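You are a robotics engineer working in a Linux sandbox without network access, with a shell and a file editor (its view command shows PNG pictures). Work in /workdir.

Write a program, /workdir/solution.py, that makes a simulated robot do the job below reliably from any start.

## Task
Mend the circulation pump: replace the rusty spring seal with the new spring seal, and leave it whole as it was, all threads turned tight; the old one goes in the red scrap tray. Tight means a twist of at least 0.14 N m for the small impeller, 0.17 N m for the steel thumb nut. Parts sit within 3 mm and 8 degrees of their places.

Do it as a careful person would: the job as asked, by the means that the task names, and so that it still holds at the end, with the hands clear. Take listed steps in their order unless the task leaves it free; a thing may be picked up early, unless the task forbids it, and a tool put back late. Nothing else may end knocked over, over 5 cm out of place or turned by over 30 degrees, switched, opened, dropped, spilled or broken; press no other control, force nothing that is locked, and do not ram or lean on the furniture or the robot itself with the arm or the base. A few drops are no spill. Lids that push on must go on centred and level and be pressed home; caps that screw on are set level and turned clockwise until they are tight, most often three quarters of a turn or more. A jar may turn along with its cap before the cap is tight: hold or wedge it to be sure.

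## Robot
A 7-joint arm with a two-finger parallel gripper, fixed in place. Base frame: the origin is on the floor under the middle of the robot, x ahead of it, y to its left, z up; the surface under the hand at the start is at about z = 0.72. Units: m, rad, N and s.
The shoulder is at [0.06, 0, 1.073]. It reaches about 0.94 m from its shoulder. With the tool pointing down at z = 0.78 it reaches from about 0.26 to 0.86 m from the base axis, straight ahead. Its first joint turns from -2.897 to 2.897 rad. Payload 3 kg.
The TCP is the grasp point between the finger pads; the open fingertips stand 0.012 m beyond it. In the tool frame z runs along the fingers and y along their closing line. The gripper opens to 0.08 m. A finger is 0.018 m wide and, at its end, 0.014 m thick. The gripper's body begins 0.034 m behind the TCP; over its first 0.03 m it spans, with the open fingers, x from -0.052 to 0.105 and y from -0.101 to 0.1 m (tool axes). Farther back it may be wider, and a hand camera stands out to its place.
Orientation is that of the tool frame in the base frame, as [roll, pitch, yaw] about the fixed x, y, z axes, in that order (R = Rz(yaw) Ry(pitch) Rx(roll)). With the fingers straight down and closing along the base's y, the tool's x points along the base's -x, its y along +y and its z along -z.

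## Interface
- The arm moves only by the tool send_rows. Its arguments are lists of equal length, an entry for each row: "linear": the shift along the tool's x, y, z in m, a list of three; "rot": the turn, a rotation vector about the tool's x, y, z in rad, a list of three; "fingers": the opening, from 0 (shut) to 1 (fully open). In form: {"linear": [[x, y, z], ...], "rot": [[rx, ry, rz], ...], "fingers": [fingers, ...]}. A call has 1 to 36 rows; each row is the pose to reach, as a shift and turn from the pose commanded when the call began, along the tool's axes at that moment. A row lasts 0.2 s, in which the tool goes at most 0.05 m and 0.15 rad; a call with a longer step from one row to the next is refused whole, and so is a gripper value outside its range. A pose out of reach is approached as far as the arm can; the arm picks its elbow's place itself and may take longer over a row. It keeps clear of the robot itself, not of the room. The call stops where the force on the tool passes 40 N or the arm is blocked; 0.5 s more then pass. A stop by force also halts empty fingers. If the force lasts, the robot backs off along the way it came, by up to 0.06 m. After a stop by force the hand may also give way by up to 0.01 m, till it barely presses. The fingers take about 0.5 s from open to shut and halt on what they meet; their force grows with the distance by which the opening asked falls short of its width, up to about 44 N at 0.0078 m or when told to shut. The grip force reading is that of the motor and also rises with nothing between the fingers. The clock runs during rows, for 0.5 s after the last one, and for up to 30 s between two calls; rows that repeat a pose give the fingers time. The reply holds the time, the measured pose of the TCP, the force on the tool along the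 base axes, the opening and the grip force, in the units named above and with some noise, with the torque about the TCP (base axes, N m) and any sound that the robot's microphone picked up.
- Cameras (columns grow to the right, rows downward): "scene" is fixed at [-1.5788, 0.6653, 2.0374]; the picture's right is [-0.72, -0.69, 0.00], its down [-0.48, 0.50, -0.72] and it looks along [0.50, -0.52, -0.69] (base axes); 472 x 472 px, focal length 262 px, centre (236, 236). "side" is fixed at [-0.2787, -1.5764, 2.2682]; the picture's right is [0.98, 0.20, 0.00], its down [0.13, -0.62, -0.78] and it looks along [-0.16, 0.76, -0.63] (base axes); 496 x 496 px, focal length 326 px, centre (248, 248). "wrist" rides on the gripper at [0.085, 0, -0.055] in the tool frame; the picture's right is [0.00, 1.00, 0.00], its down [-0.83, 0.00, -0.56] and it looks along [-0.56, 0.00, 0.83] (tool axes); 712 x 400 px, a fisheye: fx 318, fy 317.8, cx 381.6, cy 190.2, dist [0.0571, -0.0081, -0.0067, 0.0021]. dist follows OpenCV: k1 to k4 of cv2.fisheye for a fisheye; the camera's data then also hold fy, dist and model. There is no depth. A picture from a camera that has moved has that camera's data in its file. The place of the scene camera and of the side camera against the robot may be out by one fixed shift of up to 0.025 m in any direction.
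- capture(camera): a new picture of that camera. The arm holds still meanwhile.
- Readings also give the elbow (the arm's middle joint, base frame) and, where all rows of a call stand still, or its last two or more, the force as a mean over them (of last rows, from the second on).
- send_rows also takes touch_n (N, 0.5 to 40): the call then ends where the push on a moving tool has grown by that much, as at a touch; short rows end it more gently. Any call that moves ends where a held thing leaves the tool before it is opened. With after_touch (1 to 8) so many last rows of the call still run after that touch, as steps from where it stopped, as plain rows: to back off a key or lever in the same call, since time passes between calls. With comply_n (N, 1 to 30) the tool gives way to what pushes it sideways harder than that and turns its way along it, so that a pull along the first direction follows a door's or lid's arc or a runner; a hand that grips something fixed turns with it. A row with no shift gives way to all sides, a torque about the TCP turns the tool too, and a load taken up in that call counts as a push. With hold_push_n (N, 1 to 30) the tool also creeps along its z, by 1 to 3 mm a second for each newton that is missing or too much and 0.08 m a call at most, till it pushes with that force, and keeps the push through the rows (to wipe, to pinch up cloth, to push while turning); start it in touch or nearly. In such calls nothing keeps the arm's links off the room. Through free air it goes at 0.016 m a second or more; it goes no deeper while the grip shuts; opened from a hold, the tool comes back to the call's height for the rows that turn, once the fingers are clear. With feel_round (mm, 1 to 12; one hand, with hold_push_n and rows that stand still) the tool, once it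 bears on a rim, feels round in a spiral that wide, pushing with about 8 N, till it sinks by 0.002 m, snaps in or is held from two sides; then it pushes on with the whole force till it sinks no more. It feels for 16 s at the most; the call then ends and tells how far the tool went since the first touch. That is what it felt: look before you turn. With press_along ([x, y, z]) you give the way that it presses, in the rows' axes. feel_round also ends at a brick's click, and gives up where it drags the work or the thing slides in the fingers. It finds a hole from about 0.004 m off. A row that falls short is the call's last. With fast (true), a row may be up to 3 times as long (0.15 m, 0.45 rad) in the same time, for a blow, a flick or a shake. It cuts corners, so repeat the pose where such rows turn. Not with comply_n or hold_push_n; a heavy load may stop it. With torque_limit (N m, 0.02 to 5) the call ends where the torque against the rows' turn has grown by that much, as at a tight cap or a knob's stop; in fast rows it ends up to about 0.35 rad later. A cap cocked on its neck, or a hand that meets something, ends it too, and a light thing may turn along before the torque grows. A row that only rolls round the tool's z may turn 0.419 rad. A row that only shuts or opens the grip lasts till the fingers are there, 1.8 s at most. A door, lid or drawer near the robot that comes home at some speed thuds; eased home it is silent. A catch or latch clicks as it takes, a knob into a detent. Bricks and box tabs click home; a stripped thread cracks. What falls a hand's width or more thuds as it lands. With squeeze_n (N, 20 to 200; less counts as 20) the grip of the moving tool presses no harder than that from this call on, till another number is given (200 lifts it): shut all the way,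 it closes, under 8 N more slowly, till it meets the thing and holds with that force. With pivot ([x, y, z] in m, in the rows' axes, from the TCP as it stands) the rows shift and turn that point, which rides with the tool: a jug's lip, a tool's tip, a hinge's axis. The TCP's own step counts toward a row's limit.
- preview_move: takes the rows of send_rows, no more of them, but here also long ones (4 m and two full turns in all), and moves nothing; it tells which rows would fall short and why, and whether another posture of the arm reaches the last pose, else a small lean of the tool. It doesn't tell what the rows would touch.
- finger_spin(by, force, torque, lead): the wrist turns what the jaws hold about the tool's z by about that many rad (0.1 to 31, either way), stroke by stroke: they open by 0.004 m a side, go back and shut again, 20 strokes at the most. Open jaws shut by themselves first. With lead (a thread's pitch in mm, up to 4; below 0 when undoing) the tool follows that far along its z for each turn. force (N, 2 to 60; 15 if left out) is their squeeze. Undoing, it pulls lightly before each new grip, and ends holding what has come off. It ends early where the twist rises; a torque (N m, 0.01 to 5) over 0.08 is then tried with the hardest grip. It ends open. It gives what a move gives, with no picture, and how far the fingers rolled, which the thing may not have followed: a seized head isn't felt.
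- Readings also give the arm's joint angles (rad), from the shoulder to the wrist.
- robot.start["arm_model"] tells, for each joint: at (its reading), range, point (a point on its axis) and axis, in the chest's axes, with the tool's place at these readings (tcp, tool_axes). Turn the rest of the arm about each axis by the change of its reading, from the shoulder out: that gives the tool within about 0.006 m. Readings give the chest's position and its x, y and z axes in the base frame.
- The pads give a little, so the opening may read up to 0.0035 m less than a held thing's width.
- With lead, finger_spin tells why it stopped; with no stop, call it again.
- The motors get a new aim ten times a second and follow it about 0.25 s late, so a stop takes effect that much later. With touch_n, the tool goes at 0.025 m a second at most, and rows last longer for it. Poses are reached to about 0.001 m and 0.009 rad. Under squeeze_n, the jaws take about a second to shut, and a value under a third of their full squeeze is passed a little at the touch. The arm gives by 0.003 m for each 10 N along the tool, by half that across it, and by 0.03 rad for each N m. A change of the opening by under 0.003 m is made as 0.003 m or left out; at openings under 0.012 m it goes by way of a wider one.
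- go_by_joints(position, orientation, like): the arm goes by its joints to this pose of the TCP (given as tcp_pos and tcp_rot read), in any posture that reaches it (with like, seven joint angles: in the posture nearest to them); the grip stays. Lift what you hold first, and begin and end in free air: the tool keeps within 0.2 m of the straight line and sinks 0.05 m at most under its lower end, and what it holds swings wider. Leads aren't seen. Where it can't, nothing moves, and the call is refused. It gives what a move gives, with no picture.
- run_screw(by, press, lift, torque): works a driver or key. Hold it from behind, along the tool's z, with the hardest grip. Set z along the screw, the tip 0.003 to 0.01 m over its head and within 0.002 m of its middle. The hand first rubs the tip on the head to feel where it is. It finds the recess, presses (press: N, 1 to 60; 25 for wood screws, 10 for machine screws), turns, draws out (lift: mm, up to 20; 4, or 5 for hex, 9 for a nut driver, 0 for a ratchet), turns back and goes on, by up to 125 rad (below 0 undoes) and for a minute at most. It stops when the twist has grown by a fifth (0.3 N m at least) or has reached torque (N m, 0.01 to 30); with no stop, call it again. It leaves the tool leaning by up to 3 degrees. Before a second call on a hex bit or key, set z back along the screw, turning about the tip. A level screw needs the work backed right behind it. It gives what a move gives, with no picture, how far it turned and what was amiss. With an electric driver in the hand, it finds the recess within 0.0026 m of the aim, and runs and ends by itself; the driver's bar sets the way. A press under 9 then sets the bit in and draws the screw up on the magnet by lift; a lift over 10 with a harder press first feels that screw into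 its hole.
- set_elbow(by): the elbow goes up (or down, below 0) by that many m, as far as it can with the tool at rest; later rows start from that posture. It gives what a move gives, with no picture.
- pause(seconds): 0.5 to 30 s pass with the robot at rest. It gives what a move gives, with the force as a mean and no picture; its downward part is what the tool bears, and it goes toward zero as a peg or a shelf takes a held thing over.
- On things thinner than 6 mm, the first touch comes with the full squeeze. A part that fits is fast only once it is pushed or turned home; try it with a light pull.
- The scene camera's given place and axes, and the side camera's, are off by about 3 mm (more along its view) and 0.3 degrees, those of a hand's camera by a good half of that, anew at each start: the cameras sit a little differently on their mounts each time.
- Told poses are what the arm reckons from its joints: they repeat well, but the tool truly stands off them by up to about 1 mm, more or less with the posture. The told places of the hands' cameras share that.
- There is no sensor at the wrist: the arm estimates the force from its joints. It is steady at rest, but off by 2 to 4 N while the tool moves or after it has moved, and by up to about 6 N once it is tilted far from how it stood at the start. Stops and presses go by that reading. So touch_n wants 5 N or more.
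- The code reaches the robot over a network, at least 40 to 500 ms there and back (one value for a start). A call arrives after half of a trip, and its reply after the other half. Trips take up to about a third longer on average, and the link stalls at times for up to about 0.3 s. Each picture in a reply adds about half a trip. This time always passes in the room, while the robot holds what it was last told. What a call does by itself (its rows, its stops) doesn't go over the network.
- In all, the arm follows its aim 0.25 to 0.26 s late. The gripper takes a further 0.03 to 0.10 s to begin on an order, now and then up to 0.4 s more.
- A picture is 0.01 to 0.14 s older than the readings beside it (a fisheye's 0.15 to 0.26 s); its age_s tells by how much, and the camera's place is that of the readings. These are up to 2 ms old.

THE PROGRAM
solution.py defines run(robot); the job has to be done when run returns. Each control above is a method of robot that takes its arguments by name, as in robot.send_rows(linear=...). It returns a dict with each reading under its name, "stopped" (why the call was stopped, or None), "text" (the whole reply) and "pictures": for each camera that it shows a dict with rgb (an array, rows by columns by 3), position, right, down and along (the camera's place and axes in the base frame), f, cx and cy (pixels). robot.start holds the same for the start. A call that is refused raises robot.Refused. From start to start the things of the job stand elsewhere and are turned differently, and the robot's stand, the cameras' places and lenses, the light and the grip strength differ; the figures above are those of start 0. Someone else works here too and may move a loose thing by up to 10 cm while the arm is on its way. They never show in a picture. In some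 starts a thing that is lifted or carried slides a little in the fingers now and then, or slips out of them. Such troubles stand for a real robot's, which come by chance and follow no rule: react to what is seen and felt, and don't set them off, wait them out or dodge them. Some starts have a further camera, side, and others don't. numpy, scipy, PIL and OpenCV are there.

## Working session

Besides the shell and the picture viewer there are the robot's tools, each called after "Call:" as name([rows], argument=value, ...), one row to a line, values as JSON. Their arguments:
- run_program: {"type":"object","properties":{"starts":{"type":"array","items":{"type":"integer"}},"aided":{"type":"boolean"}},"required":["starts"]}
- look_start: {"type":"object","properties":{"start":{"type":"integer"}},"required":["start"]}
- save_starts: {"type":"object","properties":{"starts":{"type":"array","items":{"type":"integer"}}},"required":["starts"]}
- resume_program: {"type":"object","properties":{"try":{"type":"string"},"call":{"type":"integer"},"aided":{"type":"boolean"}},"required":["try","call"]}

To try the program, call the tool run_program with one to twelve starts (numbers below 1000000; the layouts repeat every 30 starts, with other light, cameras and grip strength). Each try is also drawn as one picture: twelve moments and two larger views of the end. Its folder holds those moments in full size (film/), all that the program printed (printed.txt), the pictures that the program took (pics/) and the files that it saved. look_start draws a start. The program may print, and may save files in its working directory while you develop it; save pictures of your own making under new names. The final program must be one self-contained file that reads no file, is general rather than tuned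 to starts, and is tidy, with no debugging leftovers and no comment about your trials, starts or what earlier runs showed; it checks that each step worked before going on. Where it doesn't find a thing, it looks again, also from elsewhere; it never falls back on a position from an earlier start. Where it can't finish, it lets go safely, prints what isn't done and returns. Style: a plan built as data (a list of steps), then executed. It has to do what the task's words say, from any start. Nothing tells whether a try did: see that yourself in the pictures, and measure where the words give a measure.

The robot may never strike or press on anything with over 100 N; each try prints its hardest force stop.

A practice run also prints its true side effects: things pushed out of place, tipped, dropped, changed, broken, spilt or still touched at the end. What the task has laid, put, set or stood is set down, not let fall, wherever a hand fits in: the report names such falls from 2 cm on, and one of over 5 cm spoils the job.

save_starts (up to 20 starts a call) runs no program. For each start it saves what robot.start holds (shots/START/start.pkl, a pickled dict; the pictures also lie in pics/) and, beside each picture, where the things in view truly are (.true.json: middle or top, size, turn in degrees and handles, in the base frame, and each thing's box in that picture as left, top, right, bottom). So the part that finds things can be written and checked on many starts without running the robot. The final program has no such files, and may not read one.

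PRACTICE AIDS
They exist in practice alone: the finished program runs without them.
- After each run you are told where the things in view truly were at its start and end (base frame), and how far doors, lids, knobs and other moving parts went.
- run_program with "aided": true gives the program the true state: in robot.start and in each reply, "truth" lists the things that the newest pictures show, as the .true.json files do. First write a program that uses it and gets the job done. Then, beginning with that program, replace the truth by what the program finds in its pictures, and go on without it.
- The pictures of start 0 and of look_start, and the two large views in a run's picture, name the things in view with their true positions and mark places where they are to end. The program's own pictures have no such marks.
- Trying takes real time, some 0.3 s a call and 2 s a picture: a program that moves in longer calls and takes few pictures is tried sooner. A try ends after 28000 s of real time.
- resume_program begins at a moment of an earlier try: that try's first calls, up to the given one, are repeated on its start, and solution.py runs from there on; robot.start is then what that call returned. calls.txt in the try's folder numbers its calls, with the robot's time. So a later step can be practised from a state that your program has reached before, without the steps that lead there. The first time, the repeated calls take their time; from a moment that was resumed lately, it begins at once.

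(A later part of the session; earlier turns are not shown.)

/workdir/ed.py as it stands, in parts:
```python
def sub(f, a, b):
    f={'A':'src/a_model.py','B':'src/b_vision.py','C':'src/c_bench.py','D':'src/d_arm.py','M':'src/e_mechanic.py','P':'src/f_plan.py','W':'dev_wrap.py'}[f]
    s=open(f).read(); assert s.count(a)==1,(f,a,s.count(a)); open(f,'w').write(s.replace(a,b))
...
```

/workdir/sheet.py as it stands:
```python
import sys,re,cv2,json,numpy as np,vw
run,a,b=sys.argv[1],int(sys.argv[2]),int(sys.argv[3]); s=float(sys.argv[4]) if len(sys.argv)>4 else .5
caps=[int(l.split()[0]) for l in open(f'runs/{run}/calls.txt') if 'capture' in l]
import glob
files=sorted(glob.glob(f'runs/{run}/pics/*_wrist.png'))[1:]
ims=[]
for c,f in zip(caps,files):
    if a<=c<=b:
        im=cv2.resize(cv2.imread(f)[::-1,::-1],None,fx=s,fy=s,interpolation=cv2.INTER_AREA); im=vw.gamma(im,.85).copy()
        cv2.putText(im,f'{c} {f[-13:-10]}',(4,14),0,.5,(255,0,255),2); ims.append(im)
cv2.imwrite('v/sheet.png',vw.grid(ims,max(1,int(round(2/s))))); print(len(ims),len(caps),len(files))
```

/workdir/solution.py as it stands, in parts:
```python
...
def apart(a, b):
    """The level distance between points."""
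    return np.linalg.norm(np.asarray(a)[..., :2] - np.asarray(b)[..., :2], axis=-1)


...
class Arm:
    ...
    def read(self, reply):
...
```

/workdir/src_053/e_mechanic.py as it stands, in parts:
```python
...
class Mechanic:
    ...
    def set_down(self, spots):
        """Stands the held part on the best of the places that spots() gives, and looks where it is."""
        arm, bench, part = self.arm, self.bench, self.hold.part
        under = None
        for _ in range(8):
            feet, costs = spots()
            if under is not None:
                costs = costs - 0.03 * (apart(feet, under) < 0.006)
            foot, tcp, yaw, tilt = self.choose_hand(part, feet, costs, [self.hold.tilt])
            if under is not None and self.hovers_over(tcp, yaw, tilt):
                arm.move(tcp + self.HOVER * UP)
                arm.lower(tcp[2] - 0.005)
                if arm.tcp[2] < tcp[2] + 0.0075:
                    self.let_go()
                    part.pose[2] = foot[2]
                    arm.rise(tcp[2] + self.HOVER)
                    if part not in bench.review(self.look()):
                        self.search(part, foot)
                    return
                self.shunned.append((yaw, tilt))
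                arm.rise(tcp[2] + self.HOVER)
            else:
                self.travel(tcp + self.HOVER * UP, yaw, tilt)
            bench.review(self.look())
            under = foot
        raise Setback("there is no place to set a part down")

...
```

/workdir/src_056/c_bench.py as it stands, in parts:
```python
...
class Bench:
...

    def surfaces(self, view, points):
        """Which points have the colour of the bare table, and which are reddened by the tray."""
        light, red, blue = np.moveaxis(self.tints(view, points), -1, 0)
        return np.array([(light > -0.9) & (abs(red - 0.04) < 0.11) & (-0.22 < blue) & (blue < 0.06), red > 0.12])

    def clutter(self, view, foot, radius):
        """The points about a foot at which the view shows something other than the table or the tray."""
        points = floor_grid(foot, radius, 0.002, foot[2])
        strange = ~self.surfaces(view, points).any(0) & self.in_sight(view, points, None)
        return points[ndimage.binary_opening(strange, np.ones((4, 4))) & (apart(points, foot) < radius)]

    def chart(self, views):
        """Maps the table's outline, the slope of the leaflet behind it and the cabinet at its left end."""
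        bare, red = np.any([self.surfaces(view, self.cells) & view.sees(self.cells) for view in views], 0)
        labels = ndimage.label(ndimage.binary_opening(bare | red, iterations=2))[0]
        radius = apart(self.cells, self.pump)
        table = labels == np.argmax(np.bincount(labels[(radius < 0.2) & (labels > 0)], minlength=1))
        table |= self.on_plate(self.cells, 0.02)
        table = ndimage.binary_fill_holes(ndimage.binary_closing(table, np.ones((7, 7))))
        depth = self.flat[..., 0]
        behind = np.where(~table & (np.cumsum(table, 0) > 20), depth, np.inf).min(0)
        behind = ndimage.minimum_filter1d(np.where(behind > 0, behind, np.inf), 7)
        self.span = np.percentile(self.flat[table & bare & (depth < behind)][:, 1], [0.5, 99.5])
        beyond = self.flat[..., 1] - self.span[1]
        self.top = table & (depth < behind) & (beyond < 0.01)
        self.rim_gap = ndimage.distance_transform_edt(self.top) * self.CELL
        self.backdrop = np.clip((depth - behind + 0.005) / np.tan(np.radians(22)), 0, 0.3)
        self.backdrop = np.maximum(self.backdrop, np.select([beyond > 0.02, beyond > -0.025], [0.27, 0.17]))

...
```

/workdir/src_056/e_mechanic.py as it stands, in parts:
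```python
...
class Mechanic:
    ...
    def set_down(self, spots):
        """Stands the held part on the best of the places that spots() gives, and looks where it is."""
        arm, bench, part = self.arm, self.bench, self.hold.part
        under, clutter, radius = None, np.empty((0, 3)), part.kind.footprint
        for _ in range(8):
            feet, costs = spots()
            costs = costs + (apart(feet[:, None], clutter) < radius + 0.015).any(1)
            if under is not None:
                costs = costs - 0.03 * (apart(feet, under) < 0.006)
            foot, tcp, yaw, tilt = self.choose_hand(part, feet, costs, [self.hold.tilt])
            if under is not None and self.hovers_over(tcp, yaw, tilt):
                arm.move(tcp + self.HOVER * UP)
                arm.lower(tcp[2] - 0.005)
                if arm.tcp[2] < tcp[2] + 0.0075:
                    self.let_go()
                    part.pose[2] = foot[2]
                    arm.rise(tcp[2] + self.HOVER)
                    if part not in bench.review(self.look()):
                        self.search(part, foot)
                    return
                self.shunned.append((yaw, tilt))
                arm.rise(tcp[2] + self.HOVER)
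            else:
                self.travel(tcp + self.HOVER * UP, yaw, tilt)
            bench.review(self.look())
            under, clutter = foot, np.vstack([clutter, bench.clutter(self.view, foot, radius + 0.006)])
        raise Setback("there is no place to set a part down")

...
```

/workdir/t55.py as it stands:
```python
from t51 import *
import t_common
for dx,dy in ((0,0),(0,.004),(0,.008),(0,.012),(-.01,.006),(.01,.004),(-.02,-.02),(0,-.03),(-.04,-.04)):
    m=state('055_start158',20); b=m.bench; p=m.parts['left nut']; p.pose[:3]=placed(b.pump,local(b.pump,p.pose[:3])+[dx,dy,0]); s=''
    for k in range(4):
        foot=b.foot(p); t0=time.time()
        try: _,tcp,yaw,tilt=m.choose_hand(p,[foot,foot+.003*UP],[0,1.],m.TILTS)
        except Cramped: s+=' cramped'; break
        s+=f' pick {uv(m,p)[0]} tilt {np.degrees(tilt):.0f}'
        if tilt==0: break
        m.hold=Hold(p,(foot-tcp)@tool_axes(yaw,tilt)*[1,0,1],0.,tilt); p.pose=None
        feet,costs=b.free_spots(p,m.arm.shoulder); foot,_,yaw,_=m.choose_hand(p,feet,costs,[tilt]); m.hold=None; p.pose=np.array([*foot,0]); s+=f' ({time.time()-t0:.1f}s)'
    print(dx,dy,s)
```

View /workdir/v/sheet.png

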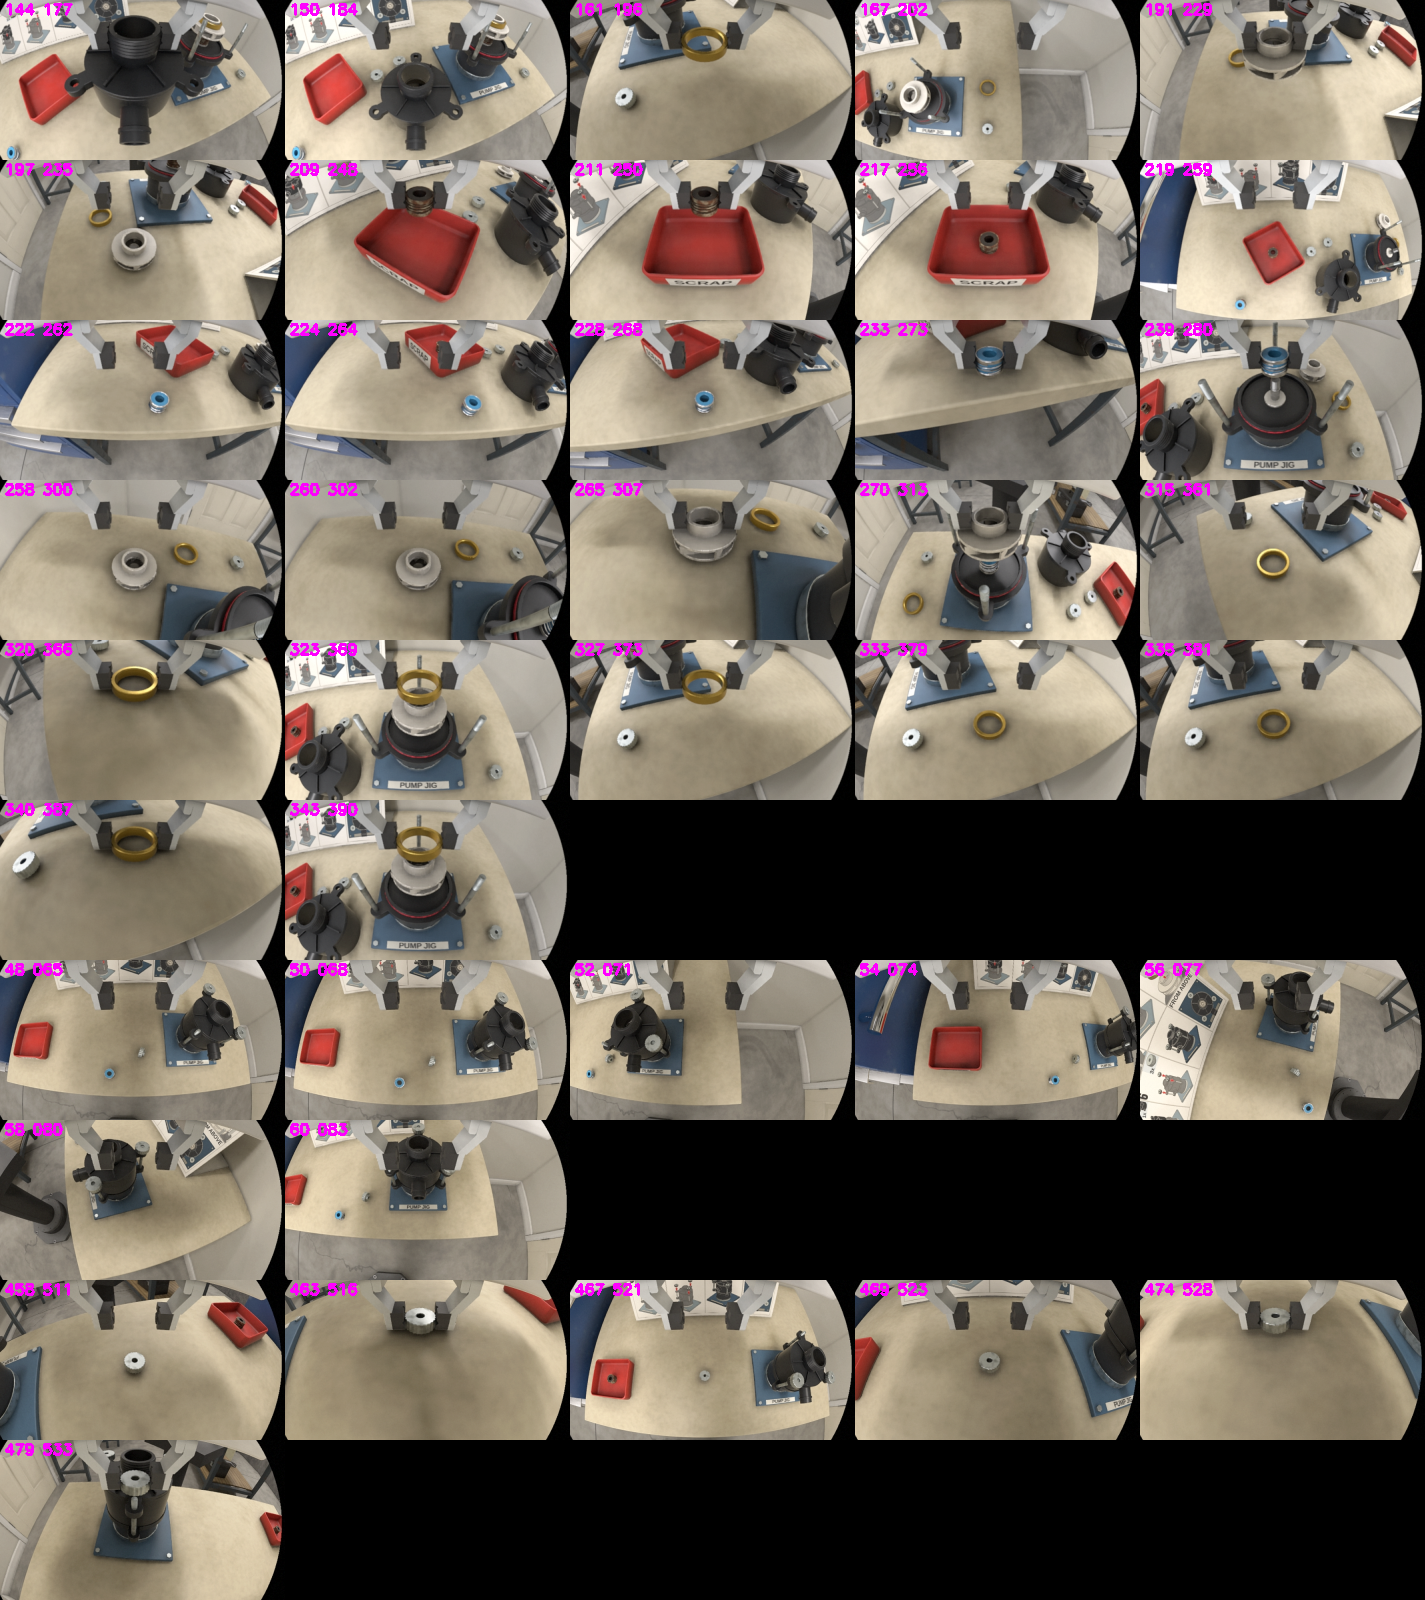

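Call:
run_program(starts=[176,177,178,179,180,181,182,183,184,185,186,187])

```text
start 176: the program ran to its end; ended at 1109 s after 544 calls; force stops 0; side effects: none; picture: runs/057_start176/film.png
truly, at the start (base frame, m): new spring seal middle [0.65, 0.306, 0.728], turned -51.0 degrees; small pump housing middle [0.588, 0.206, 0.828], turned -45.0 degrees; steel thumb nut middle [0.631, 0.25, 0.847], turned -45.0 degrees; steel thumb nut middle [0.533, 0.219, 0.847], turned -45.0 degrees; steel thumb nut middle [0.601, 0.151, 0.847], turned -45.0 degrees; red scrap tray top [0.382, 0.474, 0.724], turned -106.0 degrees
truly, at the end (base frame, m): wear ring middle [0.591, 0.209, 0.832], turned 146.0 degrees; small pump housing middle [0.589, 0.206, 0.828], turned -45.0 degrees; small impeller middle [0.59, 0.209, 0.823], turned -25.0 degrees; steel thumb nut middle [0.631, 0.25, 0.847], turned 127.0 degrees; steel thumb nut middle [0.533, 0.219, 0.847], turned -64.0 degrees; steel thumb nut middle [0.601, 0.151, 0.847], turned 161.0 degrees; rusty spring seal middle [0.382, 0.474, 0.732], turned -75.0 degrees; red scrap tray top [0.382, 0.474, 0.724], turned -106.0 degrees; pump leaflet middle [0.589, 0.569, 0.853], turned -42.0 degrees; red scrap tray middle [0.382, 0.474, 0.735], turned -106.0 degrees
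The pump is mended, and the rusty seal is in the scrap tray.

start 177: the program ran to its end; ended at 1195 s after 539 calls; force stops 0; side effects: none; picture: runs/057_start177/film.png
truly, at the start (base frame, m): new spring seal middle [0.374, 0.549, 0.728], turned 97.0 degrees; small pump housing middle [0.659, 0.347, 0.828], turned -45.0 degrees; steel thumb nut middle [0.702, 0.391, 0.847], turned -45.0 degrees; steel thumb nut middle [0.604, 0.36, 0.847], turned -45.0 degrees; steel thumb nut middle [0.671, 0.293, 0.847], turned -45.0 degrees; red scrap tray top [0.503, 0.498, 0.724], turned -112.0 degrees; red scrap tray middle [0.503, 0.498, 0.735], turned -112.0 degrees
truly, at the end (base frame, m): wear ring middle [0.661, 0.35, 0.832], turned -108.0 degrees; small pump housing middle [0.659, 0.347, 0.828], turned -45.0 degrees; small impeller middle [0.661, 0.35, 0.823], turned 7.0 degrees; steel thumb nut middle [0.702, 0.391, 0.847], turned 137.0 degrees; steel thumb nut middle [0.604, 0.36, 0.847], turned 95.0 degrees; steel thumb nut middle [0.671, 0.293, 0.847], turned 157.0 degrees; rusty spring seal middle [0.504, 0.498, 0.732], turned -81.0 degrees; red scrap tray top [0.503, 0.499, 0.724], turned -112.0 degrees; red scrap tray middle [0.503, 0.499, 0.735], turned -112.0 degrees; pump leaflet middle [0.738, 0.642, 0.853], turned -39.0 degrees
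The pump is mended, and the rusty seal is in the scrap tray.

start 178: the program ran to its end; ended at 1183 s after 538 calls; force stops 0; side effects: none; picture: runs/057_start178/film.png
truly, at the start (base frame, m): new spring seal middle [0.335, 0.514, 0.728], turned -156.0 degrees; small pump housing middle [0.482, 0.312, 0.828], turned -45.0 degrees; steel thumb nut middle [0.525, 0.356, 0.847], turned -45.0 degrees; steel thumb nut middle [0.427, 0.325, 0.847], turned -45.0 degrees; steel thumb nut middle [0.494, 0.258, 0.847], turned -45.0 degrees; red scrap tray top [0.177, 0.541, 0.724], turned 147.0 degrees
truly, at the end (base frame, m): wear ring middle [0.485, 0.315, 0.832], turned 112.0 degrees; small pump housing middle [0.482, 0.312, 0.828], turned -45.0 degrees; small impeller middle [0.484, 0.315, 0.823], turned 4.0 degrees; steel thumb nut middle [0.525, 0.356, 0.847], turned -166.0 degrees; steel thumb nut middle [0.427, 0.325, 0.847], turned -17.0 degrees; steel thumb nut middle [0.494, 0.258, 0.847], turned 124.0 degrees; rusty spring seal middle [0.178, 0.541, 0.732], turned -45.0 degrees; red scrap tray top [0.177, 0.541, 0.724], turned 147.0 degrees; pump leaflet middle [0.467, 0.615, 0.853], turned -42.0 degrees
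The pump is mended, and the rusty seal is in the scrap tray.

start 179: the program ran to its end; ended at 1123 s after 530 calls; force stops 0; side effects: none; picture: runs/057_start179/film.png
truly, at the start (base frame, m): new spring seal middle [0.487, 0.293, 0.728], turned -153.0 degrees; small pump housing middle [0.623, 0.241, 0.828], turned -45.0 degrees; steel thumb nut middle [0.667, 0.285, 0.847], turned -45.0 degrees; steel thumb nut middle [0.569, 0.254, 0.847], turned -45.0 degrees; steel thumb nut middle [0.636, 0.187, 0.847], turned -45.0 degrees; red scrap tray top [0.477, 0.51, 0.724], turned 10.0 degrees; red scrap tray middle [0.477, 0.51, 0.735], turned 10.0 degrees
truly, at the end (base frame, m): wear ring middle [0.626, 0.244, 0.832], turned 156.0 degrees; small pump housing middle [0.623, 0.242, 0.828], turned -45.0 degrees; small impeller middle [0.626, 0.244, 0.823], turned -20.0 degrees; steel thumb nut middle [0.667, 0.285, 0.847], turned 127.0 degrees; steel thumb nut middle [0.569, 0.254, 0.847], turned -136.0 degrees; steel thumb nut middle [0.636, 0.187, 0.847], turned 121.0 degrees; rusty spring seal middle [0.476, 0.51, 0.732], turned -30.0 degrees; red scrap tray top [0.477, 0.51, 0.724], turned 10.0 degrees; pump leaflet middle [0.666, 0.59, 0.853], turned -45.0 degrees; red scrap tray middle [0.477, 0.51, 0.735], turned 10.0 degrees
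The pump is mended, and the rusty seal is in the scrap tray.

start 180: the program ran to its end; ended at 1122 s after 547 calls; force stops 0; side effects: none; picture: runs/057_start180/film.png
truly, at the start (base frame, m): new spring seal middle [0.347, 0.446, 0.728], turned 7.0 degrees; small pump housing middle [0.553, 0.241, 0.828], turned -45.0 degrees; small impeller middle [0.555, 0.244, 0.823], turned -45.0 degrees; steel thumb nut middle [0.596, 0.285, 0.847], turned -45.0 degrees; steel thumb nut middle [0.498, 0.254, 0.847], turned -45.0 degrees; steel thumb nut middle [0.565, 0.187, 0.847], turned -45.0 degrees; red scrap tray top [0.265, 0.503, 0.724], turned 46.0 degrees
truly, at the end (base frame, m): wear ring middle [0.555, 0.244, 0.832], turned 131.0 degrees; small pump housing middle [0.553, 0.242, 0.828], turned -45.0 degrees; small impeller middle [0.555, 0.244, 0.823], turned -149.0 degrees; steel thumb nut middle [0.596, 0.285, 0.847], turned 143.0 degrees; steel thumb nut middle [0.498, 0.254, 0.847], turned -21.0 degrees; steel thumb nut middle [0.565, 0.187, 0.847], turned 168.0 degrees; rusty spring seal middle [0.265, 0.504, 0.732], turned 15.0 degrees; red scrap tray top [0.265, 0.503, 0.724], turned 45.0 degrees; pump leaflet middle [0.63, 0.465, 0.853], turned -49.0 degrees
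put on rear nut: the part has left the fingers
The pump is mended, and the rusty seal is in the scrap tray.

start 181: the program ran to its end; ended at 1626 s after 688 calls; force stops 0; side effects: none; picture: runs/057_start181/film.png
truly, at the start (base frame, m): new spring seal middle [0.299, 0.527, 0.728], turned 41.0 degrees; small pump housing middle [0.517, 0.418, 0.828], turned -45.0 degrees; steel thumb nut middle [0.561, 0.462, 0.847], turned -45.0 degrees; steel thumb nut middle [0.463, 0.431, 0.847], turned -45.0 degrees; steel thumb nut middle [0.53, 0.364, 0.847], turned -45.0 degrees; red scrap tray top [0.205, 0.721, 0.724], turned -45.0 degrees
truly, at the end (base frame, m): wear ring middle [0.52, 0.421, 0.832], turned 125.0 degrees; small pump housing middle [0.517, 0.419, 0.828], turned -45.0 degrees; small impeller middle [0.52, 0.421, 0.823], turned -98.0 degrees; steel thumb nut middle [0.561, 0.462, 0.847], turned 134.0 degrees; steel thumb nut middle [0.463, 0.431, 0.847], turned -92.0 degrees; steel thumb nut middle [0.53, 0.364, 0.847], turned 13.0 degrees; rusty spring seal middle [0.204, 0.722, 0.732], turned 30.0 degrees; red scrap tray top [0.205, 0.722, 0.724], turned -45.0 degrees; pump leaflet middle [0.617, 0.67, 0.853], turned -44.0 degrees
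put on right nut: the part has left the fingers
put on right nut: there is no place to set a part down
put on right nut: the part has left the fingers
The pump is mended, and the rusty seal is in the scrap tray.

start 182: the program ran to its end; ended at 1194 s after 539 calls; force stops 0; side effects: none; picture: runs/057_start182/film.png
truly, at the start (base frame, m): new spring seal middle [0.537, 0.525, 0.728], turned 135.0 degrees; small pump housing middle [0.623, 0.453, 0.828], turned -45.0 degrees; steel thumb nut middle [0.667, 0.497, 0.847], turned -45.0 degrees; steel thumb nut middle [0.569, 0.466, 0.847], turned -45.0 degrees; steel thumb nut middle [0.636, 0.399, 0.847], turned -45.0 degrees; red scrap tray top [0.353, 0.661, 0.724], turned -159.0 degrees
truly, at the end (base frame, m): wear ring middle [0.626, 0.456, 0.832], turned 139.0 degrees; small pump housing middle [0.624, 0.454, 0.828], turned -45.0 degrees; small impeller middle [0.626, 0.456, 0.823], turned 14.0 degrees; steel thumb nut middle [0.667, 0.497, 0.847], turned -167.0 degrees; steel thumb nut middle [0.569, 0.466, 0.847], turned -75.0 degrees; steel thumb nut middle [0.636, 0.399, 0.847], turned 134.0 degrees; rusty spring seal middle [0.353, 0.662, 0.732], turned -15.0 degrees; red scrap tray top [0.353, 0.662, 0.724], turned -159.0 degrees; pump leaflet middle [0.722, 0.702, 0.853], turned -45.0 degrees; red scrap tray middle [0.353, 0.662, 0.735], turned -159.0 degrees
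The pump is mended, and the rusty seal is in the scrap tray.

start 183: the program ran to its end; ended at 1344 s after 639 calls; force stops 0; side effects: none; picture: runs/057_start183/film.png
truly, at the start (base frame, m): new spring seal middle [0.538, 0.588, 0.728], turned -74.0 degrees; small pump housing middle [0.588, 0.418, 0.828], turned -45.0 degrees; steel thumb nut middle [0.632, 0.462, 0.847], turned -45.0 degrees; steel thumb nut middle [0.533, 0.431, 0.847], turned -45.0 degrees; steel thumb nut middle [0.601, 0.363, 0.847], turned -45.0 degrees; red scrap tray top [0.317, 0.677, 0.724], turned -77.0 degrees
truly, at the end (base frame, m): wear ring middle [0.591, 0.421, 0.832], turned -65.0 degrees; small pump housing middle [0.589, 0.418, 0.828], turned -45.0 degrees; small impeller middle [0.591, 0.421, 0.823], turned -5.0 degrees; steel thumb nut middle [0.632, 0.462, 0.847], turned 171.0 degrees; steel thumb nut middle [0.533, 0.431, 0.847], turned 61.0 degrees; steel thumb nut middle [0.601, 0.363, 0.847], turned 142.0 degrees; rusty spring seal middle [0.318, 0.677, 0.732], turned -45.0 degrees; red scrap tray top [0.317, 0.678, 0.724], turned -77.0 degrees; pump leaflet middle [0.668, 0.689, 0.853], turned -36.0 degrees; red scrap tray middle [0.317, 0.678, 0.735], turned -77.0 degrees
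park left nut: the part has left the fingers
put on left nut: there is no place to set a part down
put on left nut: there is no place to set a part down
The pump is mended, and the rusty seal is in the scrap tray.

start 184: the program ran to its end; ended at 1107 s after 539 calls; force stops 0; side effects: none; picture: runs/057_start184/film.png
truly, at the start (base frame, m): new spring seal middle [0.423, 0.546, 0.728], turned -180.0 degrees; small pump housing middle [0.588, 0.418, 0.828], turned -45.0 degrees; steel thumb nut middle [0.632, 0.462, 0.847], turned -45.0 degrees; steel thumb nut middle [0.533, 0.431, 0.847], turned -45.0 degrees; steel thumb nut middle [0.601, 0.363, 0.847], turned -45.0 degrees; red scrap tray top [0.452, 0.67, 0.724], turned -8.0 degrees
truly, at the end (base frame, m): wear ring middle [0.591, 0.421, 0.832], turned 129.0 degrees; small pump housing middle [0.588, 0.418, 0.828], turned -45.0 degrees; small impeller middle [0.591, 0.421, 0.823], turned -128.0 degrees; steel thumb nut middle [0.632, 0.462, 0.847], turned 136.0 degrees; steel thumb nut middle [0.533, 0.431, 0.847], turned -80.0 degrees; steel thumb nut middle [0.601, 0.363, 0.847], turned 124.0 degrees; rusty spring seal middle [0.452, 0.671, 0.732], turned -45.0 degrees; red scrap tray top [0.452, 0.67, 0.724], turned -8.0 degrees; red scrap tray middle [0.452, 0.67, 0.735], turned -8.0 degrees; pump leaflet middle [0.637, 0.761, 0.853], turned -45.0 degrees
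The pump is mended, and the rusty seal is in the scrap tray.

start 185: the program ran to its end; ended at 1200 s after 528 calls; force stops 0; side effects: none; picture: runs/057_start185/film.png
truly, at the start (base frame, m): new spring seal middle [0.513, 0.387, 0.728], turned -92.0 degrees; small pump housing middle [0.623, 0.241, 0.828], turned -45.0 degrees; small impeller middle [0.626, 0.244, 0.823], turned -45.0 degrees; steel thumb nut middle [0.667, 0.285, 0.847], turned -45.0 degrees; steel thumb nut middle [0.569, 0.254, 0.847], turned -45.0 degrees; steel thumb nut middle [0.636, 0.187, 0.847], turned -45.0 degrees; red scrap tray top [0.409, 0.496, 0.724], turned 94.0 degrees
truly, at the end (base frame, m): new spring seal middle [0.626, 0.244, 0.799], turned -91.0 degrees; wear ring middle [0.626, 0.244, 0.832], turned 139.0 degrees; small pump housing middle [0.624, 0.242, 0.828], turned -45.0 degrees; small impeller middle [0.626, 0.244, 0.823], turned -35.0 degrees; steel thumb nut middle [0.667, 0.285, 0.847], turned 121.0 degrees; steel thumb nut middle [0.569, 0.254, 0.847], turned -84.0 degrees; steel thumb nut middle [0.636, 0.187, 0.847], turned 113.0 degrees; rusty spring seal middle [0.41, 0.496, 0.732], turned -45.0 degrees; red scrap tray top [0.409, 0.497, 0.724], turned 94.0 degrees; pump leaflet middle [0.641, 0.608, 0.853], turned -47.0 degrees; red scrap tray middle [0.409, 0.497, 0.735], turned 94.0 degrees
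The pump is mended, and the rusty seal is in the scrap tray.

start 186: the program ran to its end; ended at 1101 s after 532 calls; force stops 0; side effects: none; picture: runs/057_start186/film.png
truly, at the start (base frame, m): new spring seal middle [0.338, 0.415, 0.728], turned 102.0 degrees; small pump housing middle [0.553, 0.312, 0.828], turned -45.0 degrees; small impeller middle [0.555, 0.315, 0.823], turned -45.0 degrees; steel thumb nut middle [0.596, 0.356, 0.847], turned -45.0 degrees; steel thumb nut middle [0.498, 0.325, 0.847], turned -45.0 degrees; steel thumb nut middle [0.565, 0.258, 0.847], turned -45.0 degrees; red scrap tray top [0.468, 0.492, 0.724], turned 118.0 degrees
truly, at the end (base frame, m): new spring seal middle [0.555, 0.315, 0.799], turned 103.0 degrees; wear ring middle [0.555, 0.315, 0.832], turned 128.0 degrees; small pump housing middle [0.553, 0.312, 0.828], turned -45.0 degrees; small impeller middle [0.555, 0.315, 0.823], turned 4.0 degrees; steel thumb nut middle [0.596, 0.356, 0.847], turned 117.0 degrees; steel thumb nut middle [0.498, 0.325, 0.847], turned -90.0 degrees; steel thumb nut middle [0.565, 0.258, 0.847], turned 119.0 degrees; rusty spring seal middle [0.469, 0.492, 0.732], turned -45.0 degrees; red scrap tray top [0.468, 0.492, 0.724], turned 118.0 degrees; red scrap tray middle [0.468, 0.492, 0.735], turned 118.0 degrees; pump leaflet middle [0.631, 0.631, 0.853], turned -46.0 degrees
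The pump is mended, and the rusty seal is in the scrap tray.

start 187: the program ran to its end; ended at 1070 s after 533 calls; force stops 0; side effects: none; picture: runs/057_start187/film.png
truly, at the start (base frame, m): new spring seal middle [0.623, 0.509, 0.728], turned -28.0 degrees; small pump housing middle [0.623, 0.312, 0.828], turned -45.0 degrees; steel thumb nut middle [0.667, 0.356, 0.847], turned -45.0 degrees; steel thumb nut middle [0.569, 0.325, 0.847], turned -45.0 degrees; steel thumb nut middle [0.636, 0.257, 0.847], turned -45.0 degrees; red scrap tray top [0.482, 0.412, 0.724], turned -15.0 degrees; red scrap tray middle [0.482, 0.412, 0.735], turned -15.0 degrees
truly, at the end (base frame, m): wear ring middle [0.626, 0.314, 0.832], turned 140.0 degrees; small pump housing middle [0.624, 0.313, 0.828], turned -45.0 degrees; small impeller middle [0.626, 0.315, 0.823], turned -2.0 degrees; steel thumb nut middle [0.667, 0.356, 0.847], turned 140.0 degrees; steel thumb nut middle [0.569, 0.325, 0.847], turned -72.0 degrees; steel thumb nut middle [0.636, 0.257, 0.847], turned 127.0 degrees; rusty spring seal middle [0.481, 0.413, 0.732], turned -45.0 degrees; red scrap tray top [0.482, 0.412, 0.724], turned -15.0 degrees; red scrap tray middle [0.482, 0.412, 0.735], turned -15.0 degrees; pump leaflet middle [0.684, 0.644, 0.853], turned -43.0 degrees
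The pump is mended, and the rusty seal is in the scrap tray.
```

```bash
cd /workdir; for d in runs/057_*; do echo "$d $(grep -c capture $d/calls.txt) $(tail -1 $d/calls.txt)"; done
```

```text
runs/057_start176 48 544 1108.4 s capture
runs/057_start177 47 539 1195.0 s capture
runs/057_start178 46 538 1182.9 s capture
runs/057_start179 44 530 1122.8 s capture
runs/057_start180 49 547 1122.2 s capture
runs/057_start181 78 688 1625.2 s capture
runs/057_start182 44 539 1193.7 s capture
runs/057_start183 71 639 1343.9 s capture
runs/057_start184 46 539 1107.2 s capture
runs/057_start185 44 528 1199.5 s capture
runs/057_start186 44 532 1100.7 s capture
runs/057_start187 45 533 1069.4 s capture
```

```bash
cd /workdir; python3 sheet.py 057_start183 345 460 0.4; cp v/sheet.png v/a.png; python3 sheet.py 057_start181 415 545 0.4; python3 -c "
import cv2,numpy as np
cv2.imwrite('v/sheet.png',np.vstack([cv2.imread(f'v/{n}.png') for n in ('a','sheet')]))"
```

```text
28 71 71
29 78 78
```

View /workdir/v/sheet.png

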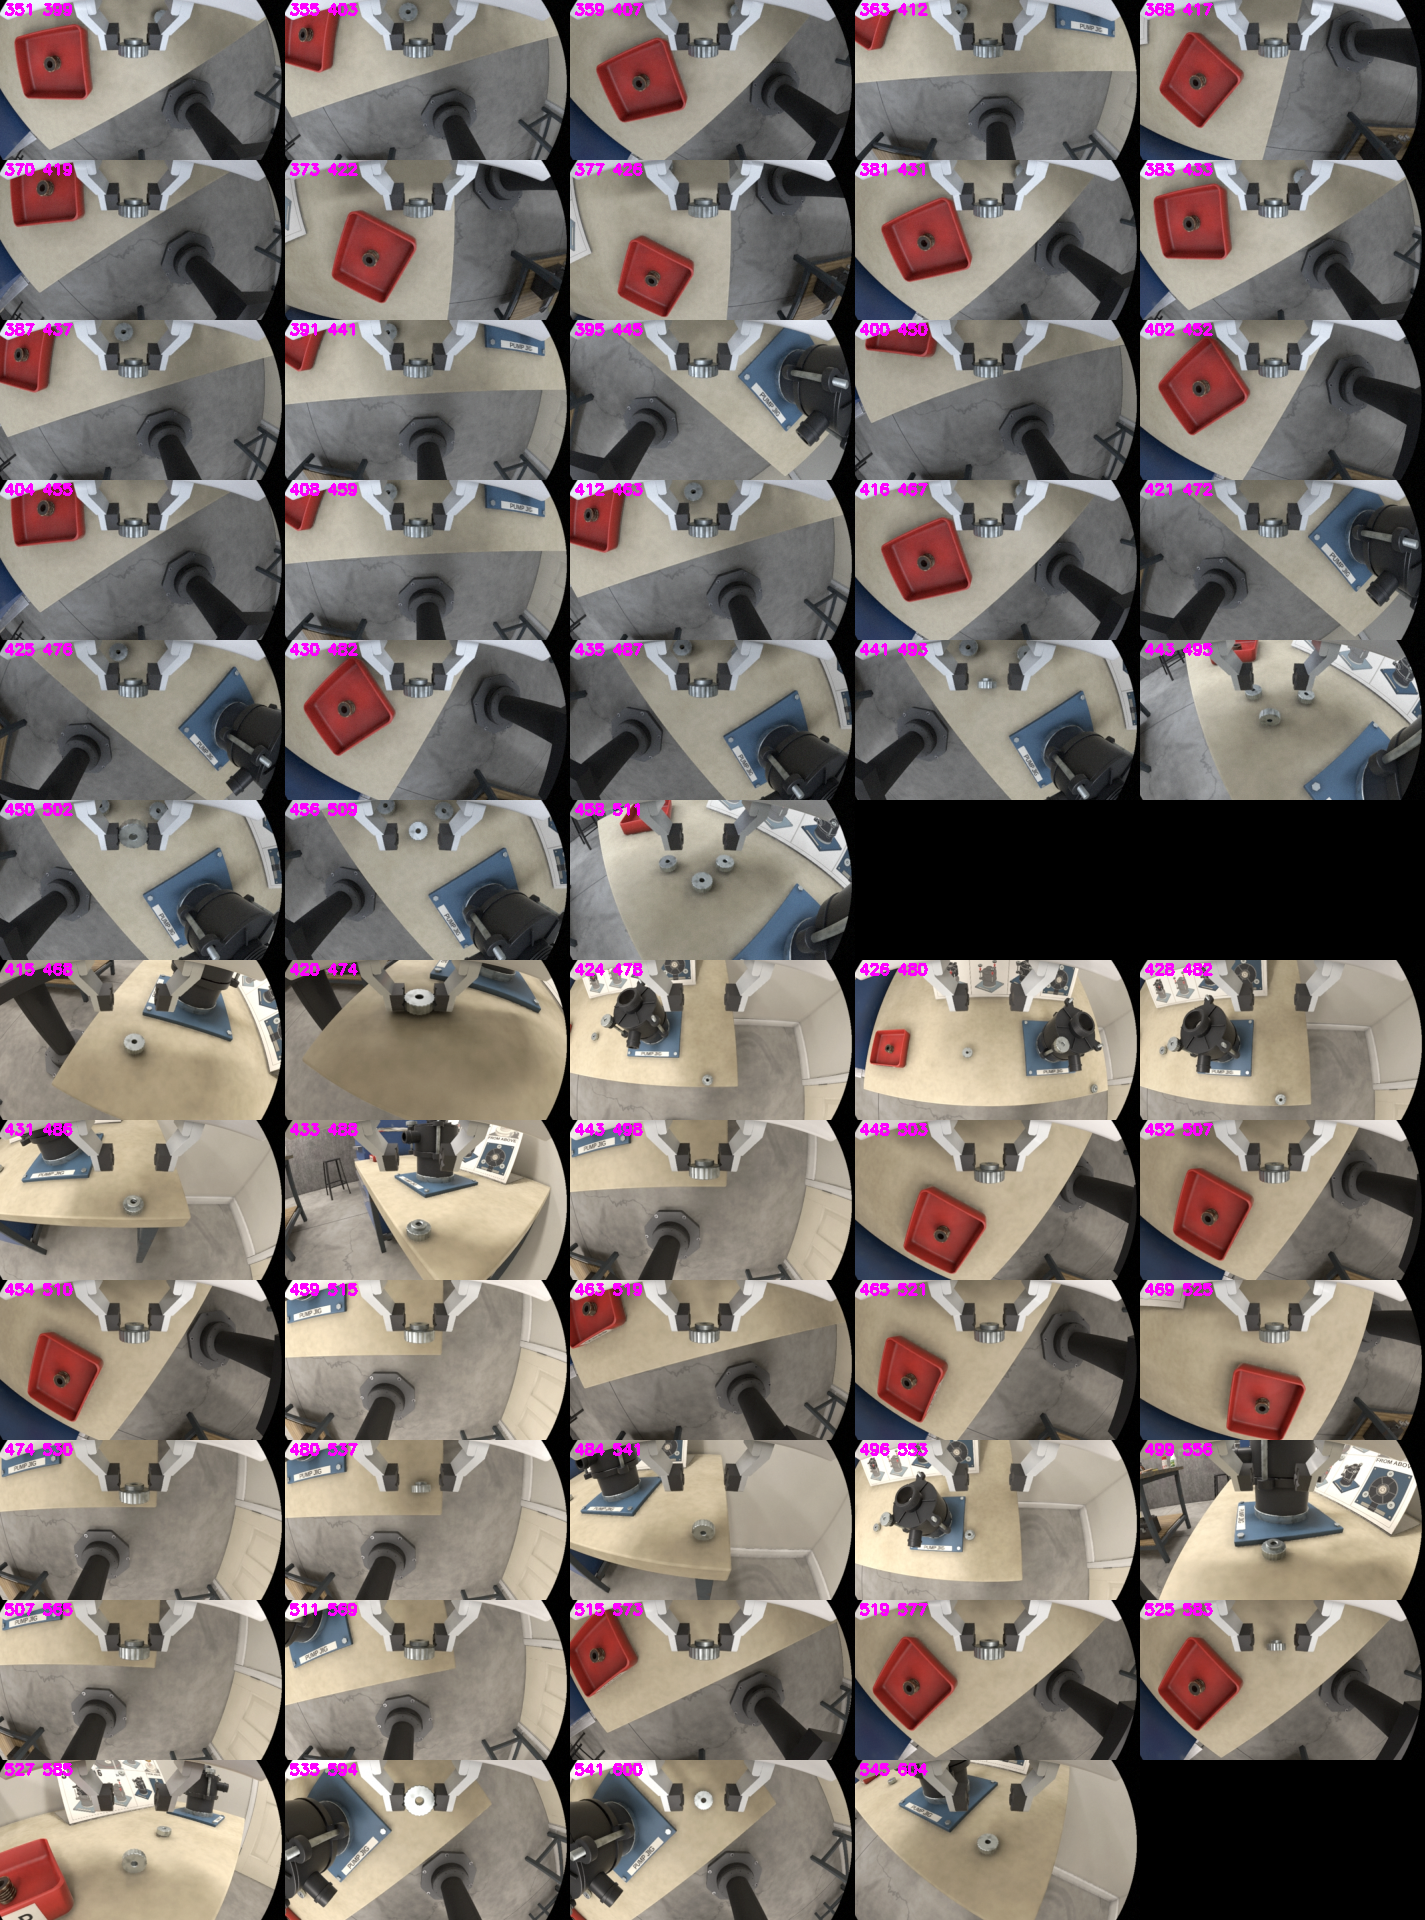

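```bash
cd /workdir; python3 - <<'E'
def sub(f,a,b):
    s=open(f).read(); assert s.count(a)==1,(f,a,s.count(a)); open(f,'w').write(s.replace(a,b))
s=open('src/c_bench.py').read(); o=open('src_053/c_bench.py').read()
i,j=s.index('    def surfaces('),s.index('        labels = ndimage.label(ndimage.binary_opening(bare')
k,l=o.index('    def chart('),o.index('        labels = ndimage.label(ndimage.binary_opening(bare')
open('src/c_bench.py','w').write(s[:i]+o[k:l]+s[j:])
f='src/e_mechanic.py'
sub(f,"        under, clutter, radius = None, np.empty((0, 3)), part.kind.footprint\n","        under = None\n")
sub(f,"            costs = costs + (apart(feet[:, None], clutter) < radius + 0.015).any(1)\n","")
sub(f,"            under, clutter = foot, np.vstack([clutter, bench.clutter(self.view, foot, radius + 0.006)])\n","            under = foot\n")
E
./build.sh final; awk 'length>120' solution.py | wc -l; diff final_053.py solution.py; cp solution.py final_058.py; rm -rf src_058; cp -r src src_058; python3 t55.py
```

```text
1562 solution.py
0
208c208
<     def __init__(self, picture, tcp, axes, opening, mount):
---
>     def __init__(self, picture, tcp, axes, opening, mount, carried=()):
209a210
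>         self.carried = carried  # the shape and the pose of what the hand holds
587c588
<         for shape, pose in self.solids(without):
---
>         for shape, pose in (*self.solids(without), *view.carried):
650c651
<             if part.fallen and other is not part:
---
>             if other is not part:
910c911,912
<         self.view = View(picture, self.arm.tcp, self.arm.axes, self.arm.width, self.mount)
---
>         carried = [(self.hold.part.kind.shape, self.held_pose())] if self.hold else []
>         self.view = View(picture, self.arm.tcp, self.arm.axes, self.arm.width, self.mount, carried)
1018a1021,1030
>     def crowding(self, heights, tcps, axes, points):
>         """What it costs that poses of the hand come close to things."""
>         return (self.bench.clearance(heights, tcps, axes, points) < 0) @ list(self.MARGINS.values())
> 
>     def upright_cost(self, heights, kind, foot, yaws):
>         """What it costs an upright hand, at best, to fetch a part from a foot."""
>         tcps = np.tile(foot + kind.grip * UP, (len(yaws), 1))
>         crowding = self.crowding(heights, tcps, tool_axes(yaws), hand_points(kind.opening))
>         return min((self.arm.effort(tcps, yaws, 0 * yaws) + crowding).min(), 1)
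> 
1039,1040c1051,1053
<             cramped = bench.clearance(heights, tcps[hopeful], axes[hopeful], points) < 0
<             total[hopeful] += cramped @ list(self.MARGINS.values())
---
>             total[hopeful] += self.crowding(heights, tcps[hopeful], axes[hopeful], points)
>             if self.hold and self.hold.tilt and total.min() < best:
>                 total += self.upright_cost(heights, part.kind, foot, yaws)
0 0  pick [8, 149] tilt 0
0 0.004  pick [8, 153] tilt 0
0 0.008  pick [8, 157] tilt 0
0 0.012  pick [8, 161] tilt 14 (0.6s) pick [44, 172] tilt 0
-0.01 0.006  pick [-2, 155] tilt 7 (0.6s) pick [32, 172] tilt 0
0.01 0.004  pick [18, 153] tilt 0
-0.02 -0.02  pick [-12, 129] tilt 0
0 -0.03  pick [8, 119] tilt 0
-0.04 -0.04  pick [-32, 109] tilt 14 (0.6s) pick [44, 172] tilt 0
```

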